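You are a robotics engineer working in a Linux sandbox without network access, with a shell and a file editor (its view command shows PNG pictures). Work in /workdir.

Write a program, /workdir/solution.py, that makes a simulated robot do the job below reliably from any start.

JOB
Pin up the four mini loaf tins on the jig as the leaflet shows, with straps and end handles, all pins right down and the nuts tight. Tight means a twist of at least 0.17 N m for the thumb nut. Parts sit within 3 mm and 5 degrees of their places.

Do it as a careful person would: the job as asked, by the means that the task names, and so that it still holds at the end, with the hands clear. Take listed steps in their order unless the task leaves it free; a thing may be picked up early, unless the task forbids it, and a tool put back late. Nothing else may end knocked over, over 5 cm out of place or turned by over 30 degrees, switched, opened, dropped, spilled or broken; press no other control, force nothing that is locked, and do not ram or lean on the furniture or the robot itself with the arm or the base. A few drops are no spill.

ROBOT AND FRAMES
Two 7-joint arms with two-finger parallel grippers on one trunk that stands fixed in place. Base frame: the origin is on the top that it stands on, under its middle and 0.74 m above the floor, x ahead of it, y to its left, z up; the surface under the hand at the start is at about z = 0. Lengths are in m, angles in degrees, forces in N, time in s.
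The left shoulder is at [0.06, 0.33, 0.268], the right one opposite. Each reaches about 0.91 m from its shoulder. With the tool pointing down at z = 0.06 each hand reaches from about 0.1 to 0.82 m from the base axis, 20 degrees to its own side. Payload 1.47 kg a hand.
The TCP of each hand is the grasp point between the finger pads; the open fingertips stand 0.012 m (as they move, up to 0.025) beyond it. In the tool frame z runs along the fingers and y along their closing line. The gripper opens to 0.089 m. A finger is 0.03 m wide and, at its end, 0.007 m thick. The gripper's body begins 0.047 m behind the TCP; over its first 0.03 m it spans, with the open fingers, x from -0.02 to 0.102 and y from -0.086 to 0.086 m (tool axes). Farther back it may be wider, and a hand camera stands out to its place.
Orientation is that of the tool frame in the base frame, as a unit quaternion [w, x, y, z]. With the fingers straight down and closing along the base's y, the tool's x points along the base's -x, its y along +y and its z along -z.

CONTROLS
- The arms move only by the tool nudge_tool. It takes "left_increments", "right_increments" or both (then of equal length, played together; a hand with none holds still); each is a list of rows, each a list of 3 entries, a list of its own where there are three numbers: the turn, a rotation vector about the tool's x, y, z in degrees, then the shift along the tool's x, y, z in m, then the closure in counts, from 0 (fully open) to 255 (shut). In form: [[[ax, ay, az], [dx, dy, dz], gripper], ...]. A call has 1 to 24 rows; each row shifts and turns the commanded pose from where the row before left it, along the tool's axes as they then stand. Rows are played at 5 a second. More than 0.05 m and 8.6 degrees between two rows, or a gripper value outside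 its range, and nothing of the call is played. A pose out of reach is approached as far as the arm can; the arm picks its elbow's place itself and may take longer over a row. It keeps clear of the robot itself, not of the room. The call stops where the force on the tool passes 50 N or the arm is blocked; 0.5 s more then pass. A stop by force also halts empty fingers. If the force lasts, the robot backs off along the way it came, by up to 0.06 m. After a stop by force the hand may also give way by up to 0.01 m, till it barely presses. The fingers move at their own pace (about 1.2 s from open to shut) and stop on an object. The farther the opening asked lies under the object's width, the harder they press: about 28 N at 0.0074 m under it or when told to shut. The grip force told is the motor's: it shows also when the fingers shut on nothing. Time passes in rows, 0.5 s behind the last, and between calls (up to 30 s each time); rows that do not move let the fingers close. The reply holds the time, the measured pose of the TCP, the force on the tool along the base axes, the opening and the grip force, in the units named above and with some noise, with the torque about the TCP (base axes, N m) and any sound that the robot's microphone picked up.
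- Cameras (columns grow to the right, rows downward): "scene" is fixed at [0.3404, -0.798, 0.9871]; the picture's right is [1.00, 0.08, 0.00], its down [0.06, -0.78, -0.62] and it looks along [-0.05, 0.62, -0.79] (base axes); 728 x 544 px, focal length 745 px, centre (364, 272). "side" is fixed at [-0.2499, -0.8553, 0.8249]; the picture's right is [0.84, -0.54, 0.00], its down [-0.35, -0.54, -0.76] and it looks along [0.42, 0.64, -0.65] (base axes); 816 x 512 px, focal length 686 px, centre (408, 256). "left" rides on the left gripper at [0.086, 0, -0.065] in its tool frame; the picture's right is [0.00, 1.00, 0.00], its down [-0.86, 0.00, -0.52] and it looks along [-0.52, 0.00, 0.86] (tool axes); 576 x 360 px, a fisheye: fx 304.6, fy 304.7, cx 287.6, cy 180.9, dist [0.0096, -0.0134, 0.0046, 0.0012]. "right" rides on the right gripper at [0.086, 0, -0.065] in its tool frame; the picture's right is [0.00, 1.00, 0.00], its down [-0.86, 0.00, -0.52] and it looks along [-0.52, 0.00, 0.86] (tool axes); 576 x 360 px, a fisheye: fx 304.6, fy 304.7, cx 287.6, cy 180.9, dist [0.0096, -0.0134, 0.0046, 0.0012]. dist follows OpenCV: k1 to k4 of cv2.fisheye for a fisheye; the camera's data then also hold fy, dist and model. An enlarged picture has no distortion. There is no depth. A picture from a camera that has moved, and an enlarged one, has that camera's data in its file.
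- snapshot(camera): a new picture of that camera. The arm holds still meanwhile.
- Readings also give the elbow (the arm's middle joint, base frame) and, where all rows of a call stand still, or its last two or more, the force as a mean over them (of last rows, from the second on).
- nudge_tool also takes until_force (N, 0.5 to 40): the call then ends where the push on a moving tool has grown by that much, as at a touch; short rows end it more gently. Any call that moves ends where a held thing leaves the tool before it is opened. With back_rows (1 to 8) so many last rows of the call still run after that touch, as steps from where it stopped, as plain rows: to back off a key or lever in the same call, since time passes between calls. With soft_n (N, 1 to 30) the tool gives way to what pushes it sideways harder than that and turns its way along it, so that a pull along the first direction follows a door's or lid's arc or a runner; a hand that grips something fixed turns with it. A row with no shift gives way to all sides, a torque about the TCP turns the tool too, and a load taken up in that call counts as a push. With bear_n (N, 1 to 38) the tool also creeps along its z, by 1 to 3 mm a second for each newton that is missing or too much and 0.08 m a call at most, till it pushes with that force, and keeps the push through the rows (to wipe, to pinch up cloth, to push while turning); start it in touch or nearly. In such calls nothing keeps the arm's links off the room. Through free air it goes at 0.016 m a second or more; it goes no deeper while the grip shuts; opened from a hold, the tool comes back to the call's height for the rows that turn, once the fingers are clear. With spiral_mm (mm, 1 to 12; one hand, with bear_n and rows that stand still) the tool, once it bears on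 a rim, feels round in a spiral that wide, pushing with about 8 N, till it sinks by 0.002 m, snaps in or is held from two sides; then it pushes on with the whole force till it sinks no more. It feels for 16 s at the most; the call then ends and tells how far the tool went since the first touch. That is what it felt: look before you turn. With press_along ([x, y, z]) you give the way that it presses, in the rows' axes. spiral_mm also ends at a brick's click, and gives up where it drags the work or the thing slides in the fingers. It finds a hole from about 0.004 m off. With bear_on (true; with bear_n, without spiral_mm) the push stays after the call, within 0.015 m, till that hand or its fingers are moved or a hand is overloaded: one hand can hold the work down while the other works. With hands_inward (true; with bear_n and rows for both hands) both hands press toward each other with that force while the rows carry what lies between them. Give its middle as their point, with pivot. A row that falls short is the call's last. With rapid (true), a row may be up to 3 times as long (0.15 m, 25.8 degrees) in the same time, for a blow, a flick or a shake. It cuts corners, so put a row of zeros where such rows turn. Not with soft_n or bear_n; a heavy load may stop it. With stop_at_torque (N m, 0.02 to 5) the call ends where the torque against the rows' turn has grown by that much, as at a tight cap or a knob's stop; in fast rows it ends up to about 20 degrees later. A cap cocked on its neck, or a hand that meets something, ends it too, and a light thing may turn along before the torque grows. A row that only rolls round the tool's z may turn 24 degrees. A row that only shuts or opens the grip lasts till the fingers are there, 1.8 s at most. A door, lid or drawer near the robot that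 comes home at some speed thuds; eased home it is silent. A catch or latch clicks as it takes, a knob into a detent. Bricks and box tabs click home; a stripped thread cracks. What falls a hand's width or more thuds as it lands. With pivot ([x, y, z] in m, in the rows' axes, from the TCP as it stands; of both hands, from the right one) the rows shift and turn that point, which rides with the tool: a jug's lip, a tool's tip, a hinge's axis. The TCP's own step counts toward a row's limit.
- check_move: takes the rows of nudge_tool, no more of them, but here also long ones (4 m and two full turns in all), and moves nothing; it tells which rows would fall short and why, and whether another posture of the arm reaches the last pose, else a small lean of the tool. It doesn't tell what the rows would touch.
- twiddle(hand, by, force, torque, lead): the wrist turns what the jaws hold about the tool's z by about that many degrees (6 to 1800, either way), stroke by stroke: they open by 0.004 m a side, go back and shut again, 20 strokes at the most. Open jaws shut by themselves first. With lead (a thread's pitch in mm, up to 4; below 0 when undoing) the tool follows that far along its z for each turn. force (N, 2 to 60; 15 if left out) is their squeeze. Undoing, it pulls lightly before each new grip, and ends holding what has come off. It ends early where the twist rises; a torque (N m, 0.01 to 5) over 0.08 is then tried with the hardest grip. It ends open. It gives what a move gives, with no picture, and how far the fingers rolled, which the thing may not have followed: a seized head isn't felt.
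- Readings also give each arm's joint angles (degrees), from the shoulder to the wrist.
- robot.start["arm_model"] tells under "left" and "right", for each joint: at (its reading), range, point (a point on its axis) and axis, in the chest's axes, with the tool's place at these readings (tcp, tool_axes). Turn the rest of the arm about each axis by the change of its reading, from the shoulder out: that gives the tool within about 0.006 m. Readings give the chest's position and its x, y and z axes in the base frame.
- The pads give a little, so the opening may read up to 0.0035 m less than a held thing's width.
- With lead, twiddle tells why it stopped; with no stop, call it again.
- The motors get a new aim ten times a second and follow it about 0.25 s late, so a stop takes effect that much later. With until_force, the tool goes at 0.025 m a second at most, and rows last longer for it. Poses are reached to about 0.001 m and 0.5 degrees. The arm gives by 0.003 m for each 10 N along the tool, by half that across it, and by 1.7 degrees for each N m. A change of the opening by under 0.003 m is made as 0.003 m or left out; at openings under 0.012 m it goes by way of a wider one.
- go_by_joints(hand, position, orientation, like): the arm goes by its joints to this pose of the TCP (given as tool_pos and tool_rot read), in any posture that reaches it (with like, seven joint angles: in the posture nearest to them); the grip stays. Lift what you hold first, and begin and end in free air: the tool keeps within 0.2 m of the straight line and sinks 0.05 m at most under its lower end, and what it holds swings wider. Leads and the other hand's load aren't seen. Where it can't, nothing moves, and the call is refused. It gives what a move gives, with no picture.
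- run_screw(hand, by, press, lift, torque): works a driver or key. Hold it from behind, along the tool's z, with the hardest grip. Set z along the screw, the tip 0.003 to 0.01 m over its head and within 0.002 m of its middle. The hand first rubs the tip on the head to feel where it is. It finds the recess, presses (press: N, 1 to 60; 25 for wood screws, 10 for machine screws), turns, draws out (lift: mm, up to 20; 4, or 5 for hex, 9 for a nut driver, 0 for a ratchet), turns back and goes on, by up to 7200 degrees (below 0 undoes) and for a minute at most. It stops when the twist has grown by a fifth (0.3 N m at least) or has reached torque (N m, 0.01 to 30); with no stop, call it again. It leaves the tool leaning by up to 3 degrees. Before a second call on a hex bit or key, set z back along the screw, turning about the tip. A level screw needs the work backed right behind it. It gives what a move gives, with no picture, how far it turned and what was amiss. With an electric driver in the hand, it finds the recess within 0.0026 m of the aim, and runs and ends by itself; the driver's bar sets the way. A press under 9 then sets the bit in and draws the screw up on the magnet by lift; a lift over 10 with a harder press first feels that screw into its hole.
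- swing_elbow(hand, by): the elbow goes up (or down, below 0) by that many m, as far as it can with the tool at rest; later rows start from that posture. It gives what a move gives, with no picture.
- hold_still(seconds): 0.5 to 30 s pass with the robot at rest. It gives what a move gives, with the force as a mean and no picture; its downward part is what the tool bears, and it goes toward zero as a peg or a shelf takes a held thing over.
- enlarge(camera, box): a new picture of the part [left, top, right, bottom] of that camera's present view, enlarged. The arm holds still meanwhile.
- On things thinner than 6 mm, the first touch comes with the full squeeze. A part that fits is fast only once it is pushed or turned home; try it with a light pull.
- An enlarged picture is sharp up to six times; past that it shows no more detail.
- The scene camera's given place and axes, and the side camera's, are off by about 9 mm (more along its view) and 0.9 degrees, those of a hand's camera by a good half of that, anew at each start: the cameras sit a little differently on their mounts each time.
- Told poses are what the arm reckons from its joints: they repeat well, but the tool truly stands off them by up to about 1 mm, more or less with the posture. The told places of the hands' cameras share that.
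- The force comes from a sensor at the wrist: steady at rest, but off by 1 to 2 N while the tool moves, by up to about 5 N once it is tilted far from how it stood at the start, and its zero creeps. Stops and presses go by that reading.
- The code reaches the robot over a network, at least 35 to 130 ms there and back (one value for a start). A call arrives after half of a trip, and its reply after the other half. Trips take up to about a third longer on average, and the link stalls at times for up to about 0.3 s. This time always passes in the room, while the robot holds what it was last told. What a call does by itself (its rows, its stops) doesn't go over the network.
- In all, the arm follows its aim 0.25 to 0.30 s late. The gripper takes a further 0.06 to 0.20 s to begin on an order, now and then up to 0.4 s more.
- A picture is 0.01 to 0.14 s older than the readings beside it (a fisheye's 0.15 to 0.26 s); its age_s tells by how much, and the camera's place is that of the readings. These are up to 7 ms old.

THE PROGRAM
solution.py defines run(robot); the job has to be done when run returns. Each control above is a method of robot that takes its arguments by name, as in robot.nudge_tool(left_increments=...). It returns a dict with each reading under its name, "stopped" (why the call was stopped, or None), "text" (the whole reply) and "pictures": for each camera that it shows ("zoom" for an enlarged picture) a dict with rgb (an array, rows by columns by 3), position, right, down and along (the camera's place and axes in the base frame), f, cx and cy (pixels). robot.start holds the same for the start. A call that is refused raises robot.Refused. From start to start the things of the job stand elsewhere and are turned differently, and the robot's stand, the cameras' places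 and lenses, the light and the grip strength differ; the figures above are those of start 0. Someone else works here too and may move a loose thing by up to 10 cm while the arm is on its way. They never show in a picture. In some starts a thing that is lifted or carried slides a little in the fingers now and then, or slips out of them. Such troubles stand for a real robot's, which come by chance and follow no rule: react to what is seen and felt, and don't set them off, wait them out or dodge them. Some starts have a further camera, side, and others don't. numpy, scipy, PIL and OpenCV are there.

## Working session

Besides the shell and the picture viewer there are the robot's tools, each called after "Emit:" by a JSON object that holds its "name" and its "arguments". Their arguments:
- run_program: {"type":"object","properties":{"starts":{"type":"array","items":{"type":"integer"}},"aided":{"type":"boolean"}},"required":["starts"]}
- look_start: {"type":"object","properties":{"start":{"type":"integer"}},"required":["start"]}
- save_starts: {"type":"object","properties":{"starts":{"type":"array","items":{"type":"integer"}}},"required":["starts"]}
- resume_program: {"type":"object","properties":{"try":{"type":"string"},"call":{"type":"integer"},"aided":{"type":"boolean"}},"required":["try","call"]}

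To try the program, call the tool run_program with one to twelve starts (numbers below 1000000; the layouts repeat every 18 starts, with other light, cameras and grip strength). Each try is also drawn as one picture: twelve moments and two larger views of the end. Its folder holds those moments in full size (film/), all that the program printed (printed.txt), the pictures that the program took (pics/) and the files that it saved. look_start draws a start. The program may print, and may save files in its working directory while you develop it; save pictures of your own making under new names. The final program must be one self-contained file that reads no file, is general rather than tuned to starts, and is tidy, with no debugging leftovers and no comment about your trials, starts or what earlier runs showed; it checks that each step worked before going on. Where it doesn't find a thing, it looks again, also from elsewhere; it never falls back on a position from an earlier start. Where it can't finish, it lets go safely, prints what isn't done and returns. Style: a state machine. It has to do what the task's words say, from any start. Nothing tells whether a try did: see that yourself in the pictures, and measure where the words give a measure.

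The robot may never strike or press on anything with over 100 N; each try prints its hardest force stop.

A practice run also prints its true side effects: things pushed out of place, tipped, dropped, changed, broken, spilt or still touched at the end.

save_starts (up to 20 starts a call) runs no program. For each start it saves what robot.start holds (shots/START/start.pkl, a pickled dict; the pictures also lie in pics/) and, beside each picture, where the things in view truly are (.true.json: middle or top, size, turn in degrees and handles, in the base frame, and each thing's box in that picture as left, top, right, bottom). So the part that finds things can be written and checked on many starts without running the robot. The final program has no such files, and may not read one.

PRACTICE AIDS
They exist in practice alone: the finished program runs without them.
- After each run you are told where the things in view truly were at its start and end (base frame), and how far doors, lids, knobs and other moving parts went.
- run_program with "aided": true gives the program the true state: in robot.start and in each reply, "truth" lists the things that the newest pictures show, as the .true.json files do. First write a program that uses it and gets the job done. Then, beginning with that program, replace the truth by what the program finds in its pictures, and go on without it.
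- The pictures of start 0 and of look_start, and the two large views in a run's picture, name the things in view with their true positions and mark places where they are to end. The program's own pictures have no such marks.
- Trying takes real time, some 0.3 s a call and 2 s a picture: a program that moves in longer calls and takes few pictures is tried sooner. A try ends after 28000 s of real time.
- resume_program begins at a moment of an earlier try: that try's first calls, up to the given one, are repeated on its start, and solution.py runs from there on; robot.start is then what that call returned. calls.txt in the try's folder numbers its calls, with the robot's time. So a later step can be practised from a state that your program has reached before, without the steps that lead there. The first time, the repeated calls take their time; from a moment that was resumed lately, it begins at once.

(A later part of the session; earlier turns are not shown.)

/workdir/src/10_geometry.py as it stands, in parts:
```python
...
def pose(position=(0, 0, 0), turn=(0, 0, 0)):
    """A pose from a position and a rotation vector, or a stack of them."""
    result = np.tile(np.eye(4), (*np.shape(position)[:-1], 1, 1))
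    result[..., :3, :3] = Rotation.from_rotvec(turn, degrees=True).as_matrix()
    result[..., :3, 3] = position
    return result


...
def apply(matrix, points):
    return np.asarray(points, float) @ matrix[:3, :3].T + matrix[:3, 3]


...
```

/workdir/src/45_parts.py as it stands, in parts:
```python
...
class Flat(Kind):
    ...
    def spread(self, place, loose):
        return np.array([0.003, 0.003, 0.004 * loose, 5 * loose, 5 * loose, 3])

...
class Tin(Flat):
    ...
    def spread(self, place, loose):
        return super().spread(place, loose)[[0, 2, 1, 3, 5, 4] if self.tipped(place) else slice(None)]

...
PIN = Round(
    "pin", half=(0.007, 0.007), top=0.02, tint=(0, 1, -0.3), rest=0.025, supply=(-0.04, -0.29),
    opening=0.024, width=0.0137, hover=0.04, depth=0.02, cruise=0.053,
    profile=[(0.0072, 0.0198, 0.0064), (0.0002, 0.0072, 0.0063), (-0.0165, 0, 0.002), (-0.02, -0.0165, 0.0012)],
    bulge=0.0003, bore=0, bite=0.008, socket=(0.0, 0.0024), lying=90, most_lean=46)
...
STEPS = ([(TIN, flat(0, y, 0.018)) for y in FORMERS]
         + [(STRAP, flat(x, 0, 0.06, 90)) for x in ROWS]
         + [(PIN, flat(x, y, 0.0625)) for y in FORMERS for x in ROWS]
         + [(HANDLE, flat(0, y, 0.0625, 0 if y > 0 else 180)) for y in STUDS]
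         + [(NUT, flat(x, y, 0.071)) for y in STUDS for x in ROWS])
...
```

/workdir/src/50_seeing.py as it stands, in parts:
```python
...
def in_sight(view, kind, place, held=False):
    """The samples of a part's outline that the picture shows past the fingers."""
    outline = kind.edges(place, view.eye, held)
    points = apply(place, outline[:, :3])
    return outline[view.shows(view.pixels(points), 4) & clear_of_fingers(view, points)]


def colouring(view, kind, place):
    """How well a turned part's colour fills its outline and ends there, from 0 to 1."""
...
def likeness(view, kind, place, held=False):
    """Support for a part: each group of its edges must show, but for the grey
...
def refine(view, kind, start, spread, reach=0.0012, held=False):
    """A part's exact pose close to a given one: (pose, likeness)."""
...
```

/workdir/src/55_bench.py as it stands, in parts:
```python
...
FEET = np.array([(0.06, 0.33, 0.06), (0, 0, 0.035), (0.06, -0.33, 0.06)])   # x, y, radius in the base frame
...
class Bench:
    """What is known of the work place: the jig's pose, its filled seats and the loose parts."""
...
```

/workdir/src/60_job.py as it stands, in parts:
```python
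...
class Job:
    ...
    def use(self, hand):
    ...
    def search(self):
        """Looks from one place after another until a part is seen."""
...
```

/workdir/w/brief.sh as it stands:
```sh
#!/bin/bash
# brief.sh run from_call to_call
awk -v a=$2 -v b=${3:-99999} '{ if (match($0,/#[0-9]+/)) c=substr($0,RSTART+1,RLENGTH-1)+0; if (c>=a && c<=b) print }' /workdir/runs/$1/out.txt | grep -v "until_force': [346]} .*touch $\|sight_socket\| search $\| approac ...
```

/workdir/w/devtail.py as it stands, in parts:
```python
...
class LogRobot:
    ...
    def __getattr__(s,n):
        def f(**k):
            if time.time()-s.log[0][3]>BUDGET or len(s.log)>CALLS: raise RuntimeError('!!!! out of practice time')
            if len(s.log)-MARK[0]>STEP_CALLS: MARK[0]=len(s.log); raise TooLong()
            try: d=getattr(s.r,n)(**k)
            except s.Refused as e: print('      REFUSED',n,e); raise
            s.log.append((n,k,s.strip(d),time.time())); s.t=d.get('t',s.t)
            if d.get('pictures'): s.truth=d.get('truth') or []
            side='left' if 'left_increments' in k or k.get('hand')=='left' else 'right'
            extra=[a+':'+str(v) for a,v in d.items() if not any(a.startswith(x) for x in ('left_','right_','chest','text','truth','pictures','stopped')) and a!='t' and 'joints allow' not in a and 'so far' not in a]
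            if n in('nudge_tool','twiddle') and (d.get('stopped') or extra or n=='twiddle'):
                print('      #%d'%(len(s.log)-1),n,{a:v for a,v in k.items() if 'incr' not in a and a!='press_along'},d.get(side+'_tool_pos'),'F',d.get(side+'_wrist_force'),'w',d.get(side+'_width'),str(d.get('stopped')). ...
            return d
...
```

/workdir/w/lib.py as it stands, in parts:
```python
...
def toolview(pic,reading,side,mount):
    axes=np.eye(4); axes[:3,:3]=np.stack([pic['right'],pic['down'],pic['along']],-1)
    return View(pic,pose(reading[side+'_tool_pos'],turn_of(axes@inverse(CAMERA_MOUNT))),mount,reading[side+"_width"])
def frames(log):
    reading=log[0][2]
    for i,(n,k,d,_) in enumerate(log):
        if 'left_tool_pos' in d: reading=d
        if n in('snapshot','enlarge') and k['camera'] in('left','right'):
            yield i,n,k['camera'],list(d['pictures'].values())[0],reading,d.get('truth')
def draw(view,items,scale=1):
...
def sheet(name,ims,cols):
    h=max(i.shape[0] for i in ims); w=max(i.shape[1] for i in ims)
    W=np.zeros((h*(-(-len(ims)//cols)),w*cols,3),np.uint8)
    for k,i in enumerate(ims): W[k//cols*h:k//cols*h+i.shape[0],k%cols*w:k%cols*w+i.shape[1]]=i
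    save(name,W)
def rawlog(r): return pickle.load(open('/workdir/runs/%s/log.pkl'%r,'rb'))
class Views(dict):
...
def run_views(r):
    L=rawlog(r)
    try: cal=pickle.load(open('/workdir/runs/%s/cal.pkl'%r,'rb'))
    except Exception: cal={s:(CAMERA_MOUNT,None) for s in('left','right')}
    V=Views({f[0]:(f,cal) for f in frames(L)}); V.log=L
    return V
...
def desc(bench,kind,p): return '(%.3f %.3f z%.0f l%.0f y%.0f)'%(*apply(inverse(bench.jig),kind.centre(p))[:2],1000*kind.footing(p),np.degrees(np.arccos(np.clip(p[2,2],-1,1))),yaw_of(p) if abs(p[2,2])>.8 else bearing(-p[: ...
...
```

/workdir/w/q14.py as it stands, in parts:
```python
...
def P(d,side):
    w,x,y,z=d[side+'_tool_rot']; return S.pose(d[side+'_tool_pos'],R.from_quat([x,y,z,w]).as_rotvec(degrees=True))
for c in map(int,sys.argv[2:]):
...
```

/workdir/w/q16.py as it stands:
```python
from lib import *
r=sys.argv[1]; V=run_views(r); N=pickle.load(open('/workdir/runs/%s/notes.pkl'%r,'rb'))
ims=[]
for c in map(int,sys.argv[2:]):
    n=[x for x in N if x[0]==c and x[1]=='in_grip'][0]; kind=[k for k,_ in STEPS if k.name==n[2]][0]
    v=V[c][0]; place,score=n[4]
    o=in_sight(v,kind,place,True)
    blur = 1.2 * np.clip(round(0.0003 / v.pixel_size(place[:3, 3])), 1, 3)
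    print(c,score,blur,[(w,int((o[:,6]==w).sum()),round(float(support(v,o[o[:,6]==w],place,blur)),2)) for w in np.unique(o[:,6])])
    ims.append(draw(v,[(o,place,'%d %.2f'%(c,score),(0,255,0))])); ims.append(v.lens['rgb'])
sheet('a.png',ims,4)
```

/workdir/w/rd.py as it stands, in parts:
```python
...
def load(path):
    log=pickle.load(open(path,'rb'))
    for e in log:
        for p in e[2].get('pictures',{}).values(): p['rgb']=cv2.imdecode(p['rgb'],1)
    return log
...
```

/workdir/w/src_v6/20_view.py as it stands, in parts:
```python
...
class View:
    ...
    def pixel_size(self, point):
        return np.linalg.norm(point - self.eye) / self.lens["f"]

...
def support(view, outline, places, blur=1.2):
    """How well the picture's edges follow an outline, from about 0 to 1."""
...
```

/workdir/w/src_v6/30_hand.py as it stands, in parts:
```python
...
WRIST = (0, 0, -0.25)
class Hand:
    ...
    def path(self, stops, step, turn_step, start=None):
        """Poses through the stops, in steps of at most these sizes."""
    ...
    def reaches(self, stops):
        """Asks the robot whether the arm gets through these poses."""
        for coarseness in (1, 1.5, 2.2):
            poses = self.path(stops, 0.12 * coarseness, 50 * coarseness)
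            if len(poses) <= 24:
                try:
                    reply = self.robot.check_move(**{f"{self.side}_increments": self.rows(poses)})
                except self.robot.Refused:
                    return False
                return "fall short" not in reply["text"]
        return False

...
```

```bash
cd /workdir/w && python3 q16.py 025_start145 434 439 444 551; W=200 ./brief.sh 025_start145 172 215 | grep -v "in_grip";  W=200 ./brief.sh 025_start145 380 424 | grep -v "in_grip"; cat > r6.py <<'E'
from lib import *
import os,re
rows=[]
for r in sorted(os.listdir('/workdir/runs')):
    if r[:3]<'020' or not os.path.exists('/workdir/runs/%s/log.pkl'%r): continue
    L=rawlog(r); rd=L[0][2]
    for n,k,d,_ in L:
        if 'left_tool_pos' in d: rd=d
        if n=='check_move':
            side='left' if 'left_increments' in k else 'right'
            w,x,y,z=rd[side+'_tool_rot']; T=pose(rd[side+'_tool_pos'],Rotation.from_quat([x,y,z,w]).as_rotvec(degrees=True))
            inc=k[side+'_increments']
            for t,s,_ in inc: T=T@pose(s,t)
            m=re.search(r'fall short: row ([\d, ]+)\(row \d+: ([^;]*);',d['text'])
            last=m is not None and int(m.group(1).replace(',',' ').split()[-1])==len(inc)
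            rows.append((side,T,m.group(2) if m else 'ok',last,r))
pickle.dump(rows,open('cm.pkl','wb'))
print(Counter((s,w,l) for s,_,w,l,_ in rows))
E
python3 r6.py
```

```text
434 0.4003965994110806 2.4 [(np.float64(0.5), 9, 0.83), (np.float64(0.6), 34, 0.11), (np.float64(1.0), 9, 0.86)]
439 0.311960241296157 2.4 [(np.float64(0.5), 14, 0.58), (np.float64(0.6), 32, 0.07), (np.float64(1.0), 12, 0.88)]
444 0.31407415182348836 2.4 [(np.float64(0.5), 12, 0.51), (np.float64(0.6), 32, 0.05), (np.float64(1.0), 10, 0.98)]
551 0.8252024162642505 2.4 [(np.float64(0.5), 10, 0.84), (np.float64(0.6), 32, 0.76), (np.float64(1.0), 9, 0.88)]
      #172 look 0.95 d [-1.  -0.4 -0. ] (-0.205 0.185 z-0 l0 y8) 
 290.7 #176 recover !!!!!!!! the tin lay where it could not be gripped
      (1 no way)
      #186 spot (-0.166 0.119 z-0 l0 y2)
      #186 to_seat 42 errands [('r', 0.8), ('r', 1.0), ('r', 1.5)]
      #190 look 0.95 d [ 0.8 -0.5  0. ] (-0.165 0.119 z0 l0 y3) 
 311.9 #191 grasp right part (-0.165 0.119 z0 l0 y3) facing 3 lean -0 cost 0.78 -> seat -0 0 
 319.2 #194 carry w 0.0495 f 27.5
      route [(-0.146, 0.119, 0.05), (-0.146, 0.117, 0.05), (-0.146, 0.117, 0.066), (-0.0, 0.117, 0.066), (-0.0, 0.117, 0.066)]
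 330.5 #201 check [0.2998, 0.1673, 0.0642]
      #203 look 0.97 d [ 0.1 -0.2 -0. ]  
 332.4 #203 next_step ======== 4 strap [-0.032  0.   ]
      #208 spot (0.166 0.001 z14 l0 y-270) (0.119 0.001 z14 l0 y90)
      #208 to_seat 72 errands [('r', 0.6), ('l', 0.7), ('r', 1.1)]
      #212 look 0.88 d [-0.3 -0.7 -0. ]  
 346.2 #213 grasp right part (0.118 0.001 z14 l0 y90) facing 90 lean 0 cost 0.64 -> seat 90 0 
      #390 spot (-0.104 -0.300 z25 l0 y0)
      #390 to_seat 29 errands [('l', 2.1), ('l', 2.1), ('l', 2.3)]
      (1 no way)
      #394 look 0.86 d [-1.2 -0.2 -0. ] (-0.106 -0.300 z25 l0 y90) 
 613.0 #395 grasp left part (-0.106 -0.300 z25 l0 y90) facing 270 lean -0 cost 2.07 -> seat -45 0 
 618.6 #398 carry w 0.0135 f 27.8
      (1 no way)
      route [(0.117, -0.3, 0.053), (0.117, -0.24, 0.025), (0.117, 0.117, 0.025), (0.117, 0.117, 0.07), (-0.032, 0.117, 0.07), (-0.032, 0.117, 0.07)]
 634.3 #406 check [0.2693, 0.1662, 0.0945]
      #411 touch_top 0.1
 641.9 #411 next_step ======== 13 pin [0.032 0.117]
      #418 spot 
      #423 spot (0.124 -0.299 z-0 l90 y2)
      #423 to_seat 3 errands [('l', 5.1), ('l', 5.3), ('r', 6.6)]
Counter({('left', 'ok', False): 2986, ('right', 'ok', False): 761, ('right', 'the arm would meet the other arm', True): 274, ('right', 'the arm is stretched', True): 67, ('right', "the arm would meet the robot's body", True): 50, ('left', 'the arm would meet the other arm', True): 50, ('left', 'joint 1 at its end (1 is at the shoulder)', True): 23, ('left', 'the arm would meet the other arm', False): 14, ('left', 'the arm is stretched', True): 14, ('right', "the arm would meet the robot's body", False): 13, ('right', 'the arm would meet the other arm', False): 13, ('left', 'joint 2, 4, 7 at its end (1 is at the shoulder)', False): 12, ('left',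 "the arm would meet the robot's body", False): 10, ('right', 'joint 1 at its end (1 is at the shoulder)', True): 9, ('right', 'joint 2, 4 at its end (1 is at the shoulder)', True): 9, ('left', 'joint 2, 4 at its end (1 is at the shoulder)', False): 8, ('left', "the arm would meet the robot's body", True): 6, ('right', 'joint 3 at its end (1 is at the shoulder)', True): 3, ('right', 'the arm is stretched', False): 3, ('left', 'joint 4, 7 at its end (1 is at the shoulder)', False): 3, ('right', 'joint 3 at its end (1 is at the shoulder)', False): 2})
```

View /workdir/w/a.png

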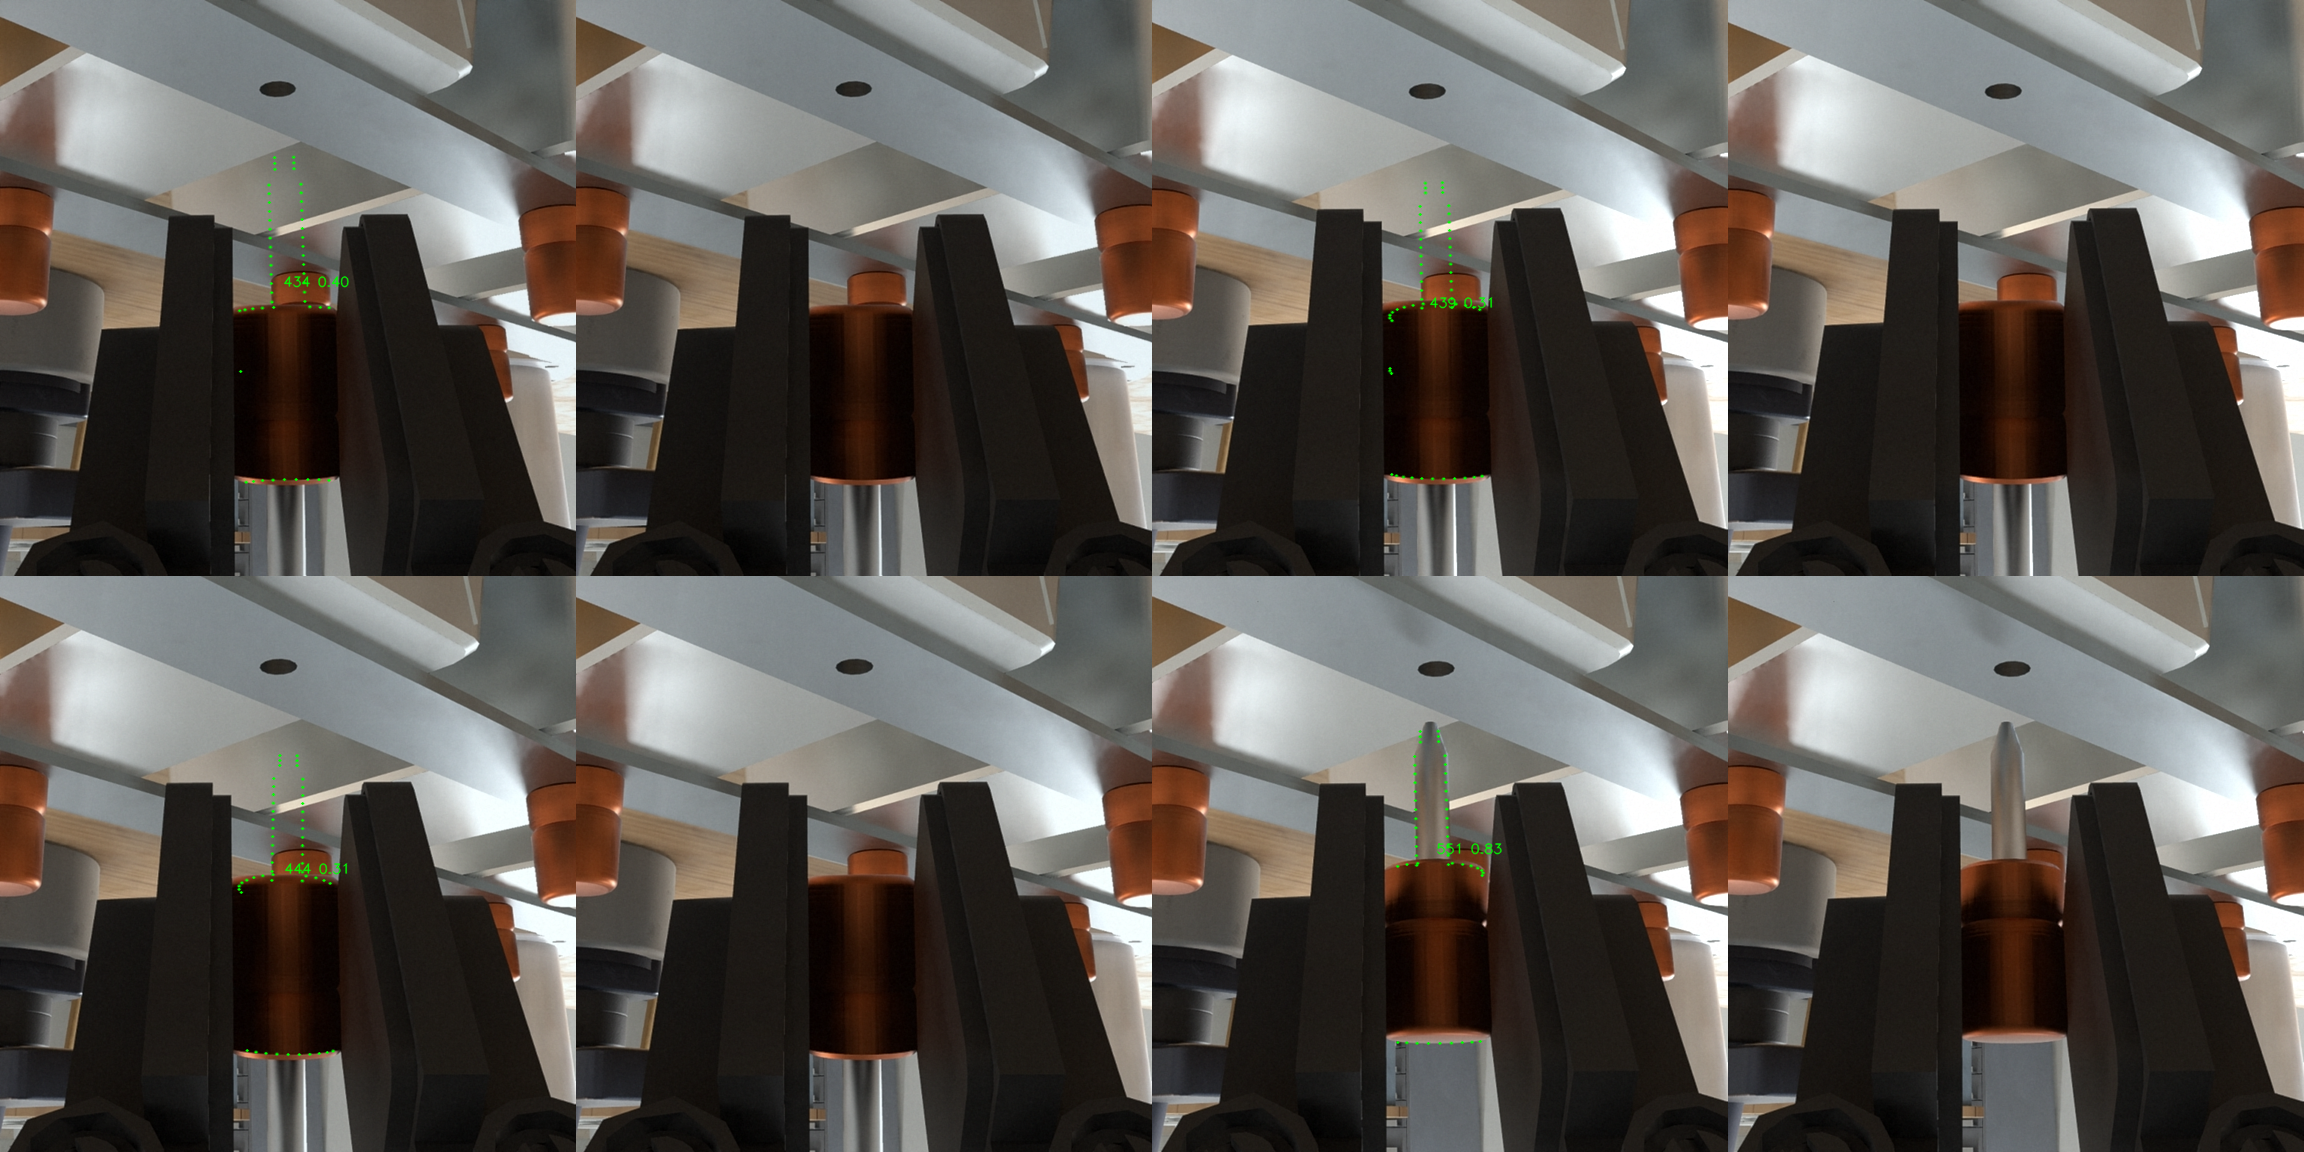

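```bash
cd /workdir/w && cat > r7.py <<'E'
from lib import *
run='025_start145'; V=run_views(run); N=pickle.load(open('/workdir/runs/%s/notes.pkl'%run,'rb')); ims=[]
for k,what,name,starts,(p,s) in N:
    if what=='look' and k in (427,466,496):
        view,jig=V[k][:2]; b=Bench(); b.jig=jig; b.filled=STEPS[:13]
        flip=p@pose((0,0,0.02),(0,180,0))
        q,s2=refine(view,PIN,flip,PIN.spread(flip,0),0.001)
        for x in (p,q):
            o=in_sight(view,PIN,x); blur=1.2*np.clip(round(0.0003/view.pixel_size(x[:3,3])),1,3)
            print(k,desc(b,PIN,x),round(likeness(view,PIN,x),2),round(colouring(view,PIN,x),2),[(w,int((o[:,6]==w).sum()),round(float(support(view,o[o[:,6]==w],x,blur)),2)) for w in np.unique(o[:,6])])
        ims+= [view.lens['rgb'],draw(view,[(in_sight(view,PIN,p),p,'%.2f'%s,(255,0,0))]),draw(view,[(in_sight(view,PIN,q),q,'%.2f'%s2,(0,255,0))])]
sheet('/workdir/w/a.png',ims,3)
E
python3 r7.py
```

```text
427 (0.126 -0.299 z-0 l90 y2) 0.75 0.91 [(np.float64(0.5), 30, 0.69), (np.float64(0.6), 30, 0.67), (np.float64(1.0), 43, 0.67)]
427 (0.133 -0.299 z-0 l90 y-179) 0.7 0.89 [(np.float64(0.5), 32, 0.5), (np.float64(0.6), 30, 0.92), (np.float64(1.0), 43, 0.74)]
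466 (0.132 -0.299 z-0 l90 y-179) 0.68 0.85 [(np.float64(0.5), 36, 0.56), (np.float64(0.6), 28, 0.75), (np.float64(1.0), 46, 0.64)]
466 (0.125 -0.299 z-0 l90 y3) 0.66 0.82 [(np.float64(0.5), 30, 0.75), (np.float64(0.6), 32, 0.51), (np.float64(1.0), 42, 0.77)]
496 (0.124 -0.299 z0 l90 y1) 0.67 0.92 [(np.float64(0.5), 29, 0.75), (np.float64(0.6), 28, 0.42), (np.float64(1.0), 41, 0.85)]
496 (0.130 -0.299 z0 l90 y-179) 0.37 0.95 [(np.float64(0.5), 30, 0.68), (np.float64(0.6), 22, 0.12), (np.float64(1.0), 41, 0.7)]
```

View /workdir/w/a.png

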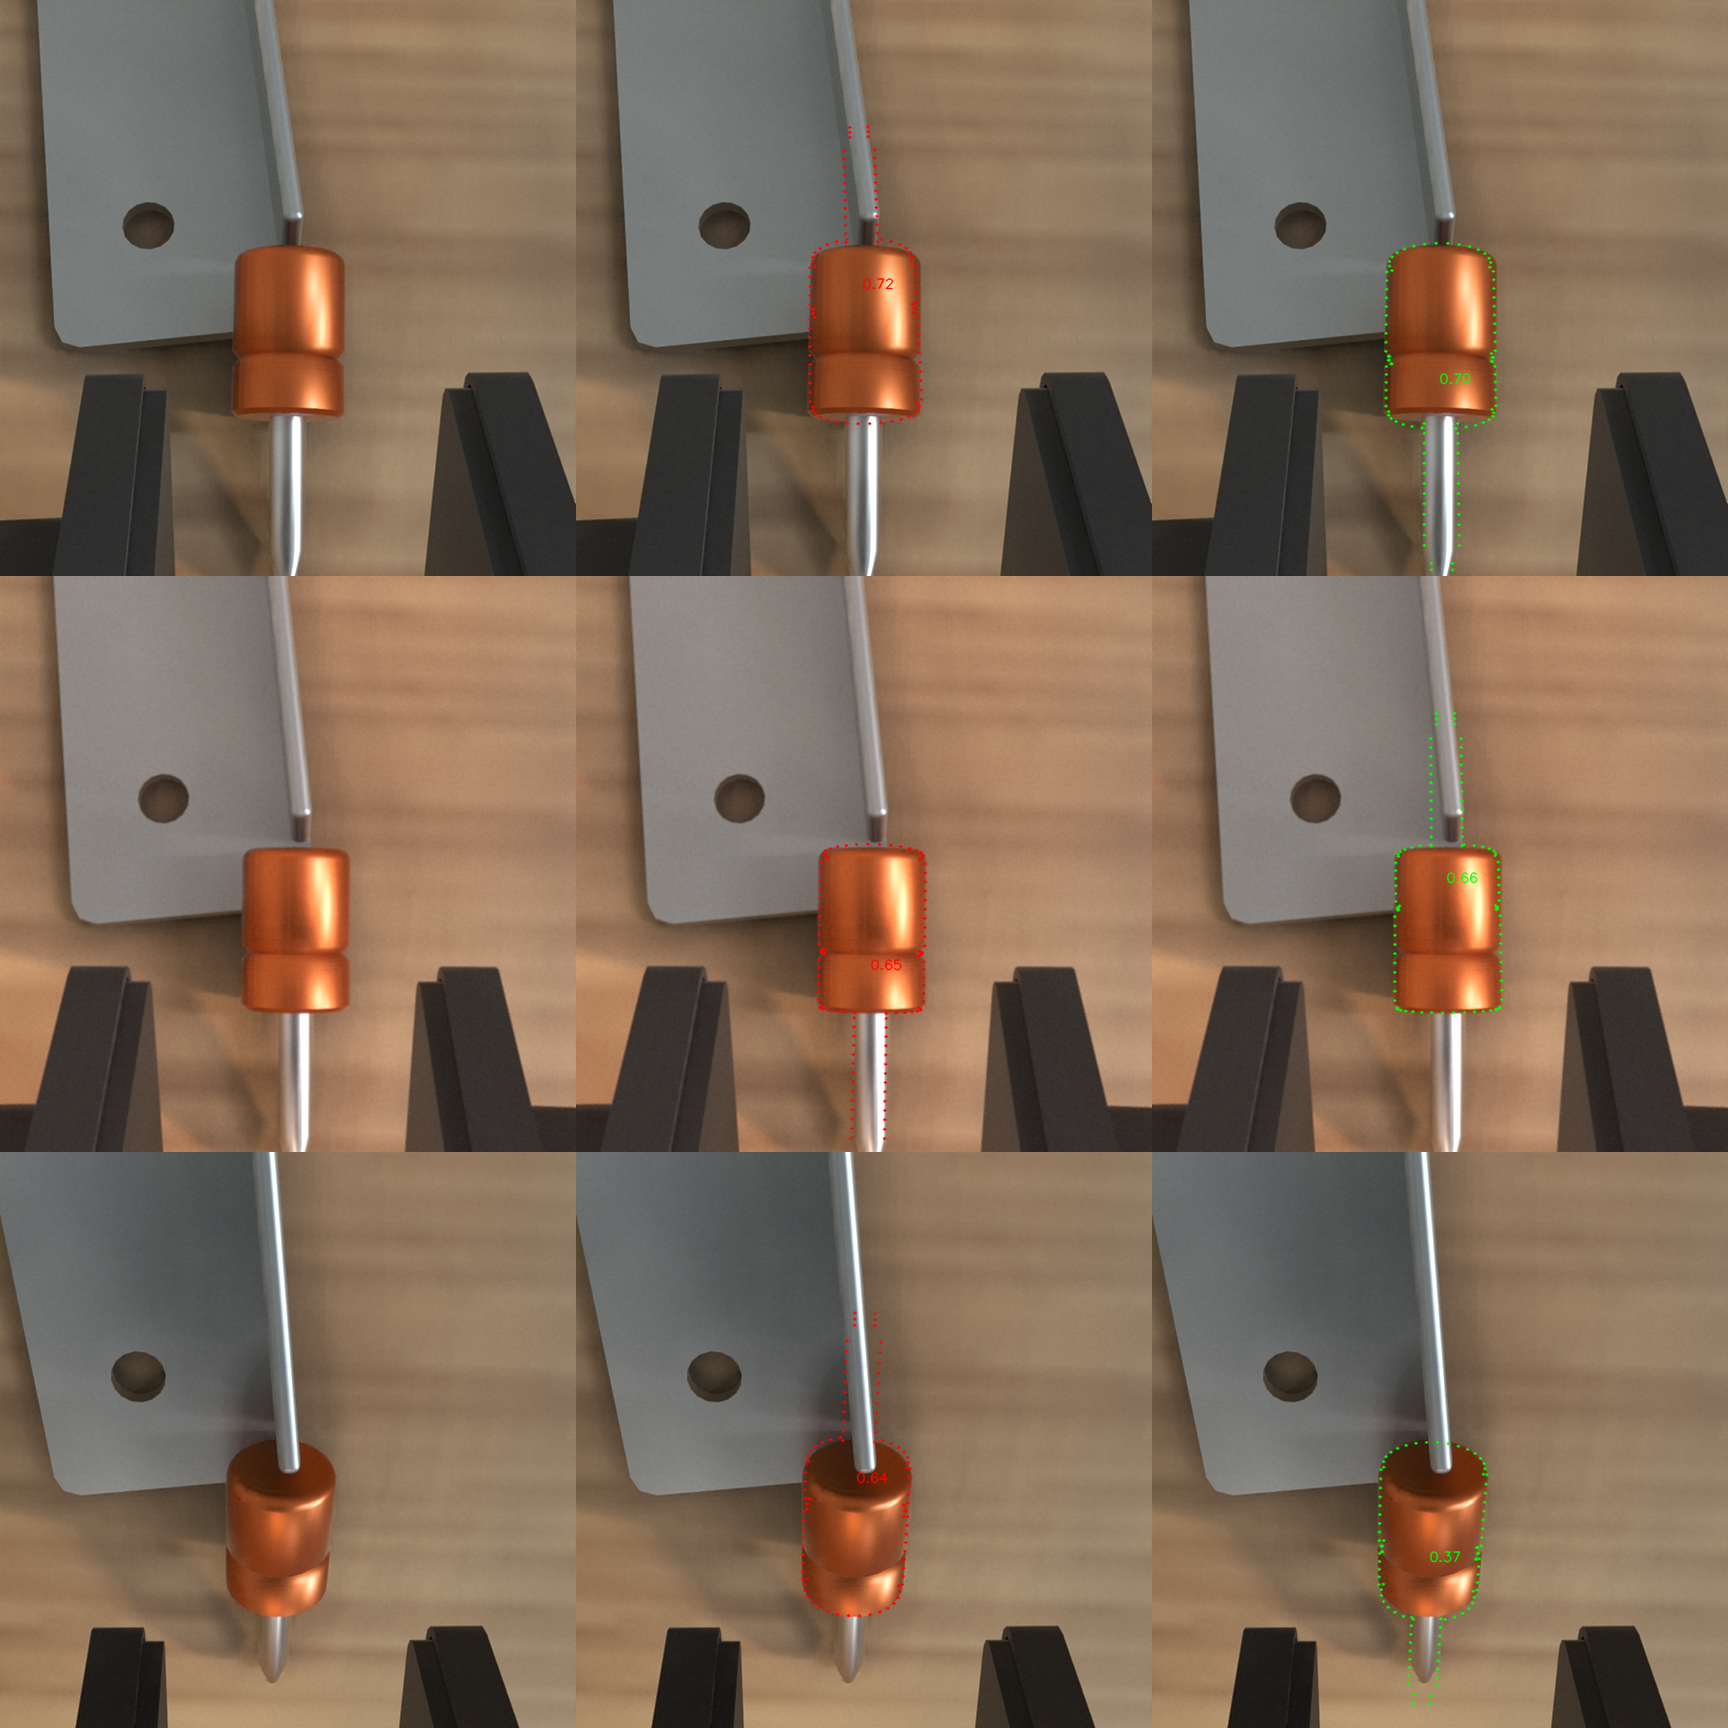

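```bash
cd /workdir/w && cat > r8.py <<'E'
from lib import *
import matplotlib; matplotlib.use('Agg'); import matplotlib.pyplot as plt
rows=pickle.load(open('cm.pkl','rb'))
fig,ax=plt.subplots(2,2,figsize=(16,13))
for i,side in enumerate(('right','left')):
    sh=np.array((0.06,-0.33 if side=='right' else 0.33))
    for what,col in (('ok','g'),('the arm would meet the other arm','r'),("the arm would meet the robot's body",'b'),('the arm is stretched','k')):
        T=[t for s,t,w,l,_ in rows if s==side and w==what and (l or w=='ok')]
        W=np.array([apply(t,WRIST) for t in T]); P=np.array([t[:3,3] for t in T])
        ax[i,0].scatter(W[:,1],W[:,0],c=col,s=8); ax[i,1].scatter(P[:,1],P[:,0],c=col,s=8)
    for a in ax[i]:
        a.set_aspect(1); a.grid(); a.invert_xaxis()
        for x,y,r in FEET: a.add_patch(plt.Circle((y,x),r,fill=False))
    ax[i,0].set_title(side+' wrist'); ax[i,1].set_title(side+' tcp')
plt.tight_layout(); plt.savefig('a.png',dpi=90)
E
python3 r8.py 2>&1 | tail -3
```

```text
    import matplotlib; matplotlib.use('Agg'); import matplotlib.pyplot as plt
    ^^^^^^^^^^^^^^^^^
ModuleNotFoundError: No module named 'matplotlib'
```

```bash
cd /workdir; ls; wc -l src/*.py; cat w/build.sh
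```

```text
pics
runs
shots
solution.py
src
start0
w
    89 src/10_geometry.py
   196 src/20_view.py
    53 src/25_arm.py
   225 src/30_hand.py
    83 src/40_jig.py
   315 src/45_parts.py
   236 src/50_seeing.py
   236 src/55_bench.py
   163 src/57_plans.py
   474 src/60_job.py
  2070 total
#!/bin/bash
cd /workdir
cat src/*.py > solution.py
if [ "$1" != final ]; then
  echo "STATES='find_jig calibrate next_step search approach examine grasp drag carry lay_by align insert tighten check recover give_up retreat'.split()" >> solution.py
  cat w/devtail.py >> solution.py
  [ -n "$2" ] && echo "$2" >> solution.py
fi
python3 -c "import solution" && wc -l solution.py
```

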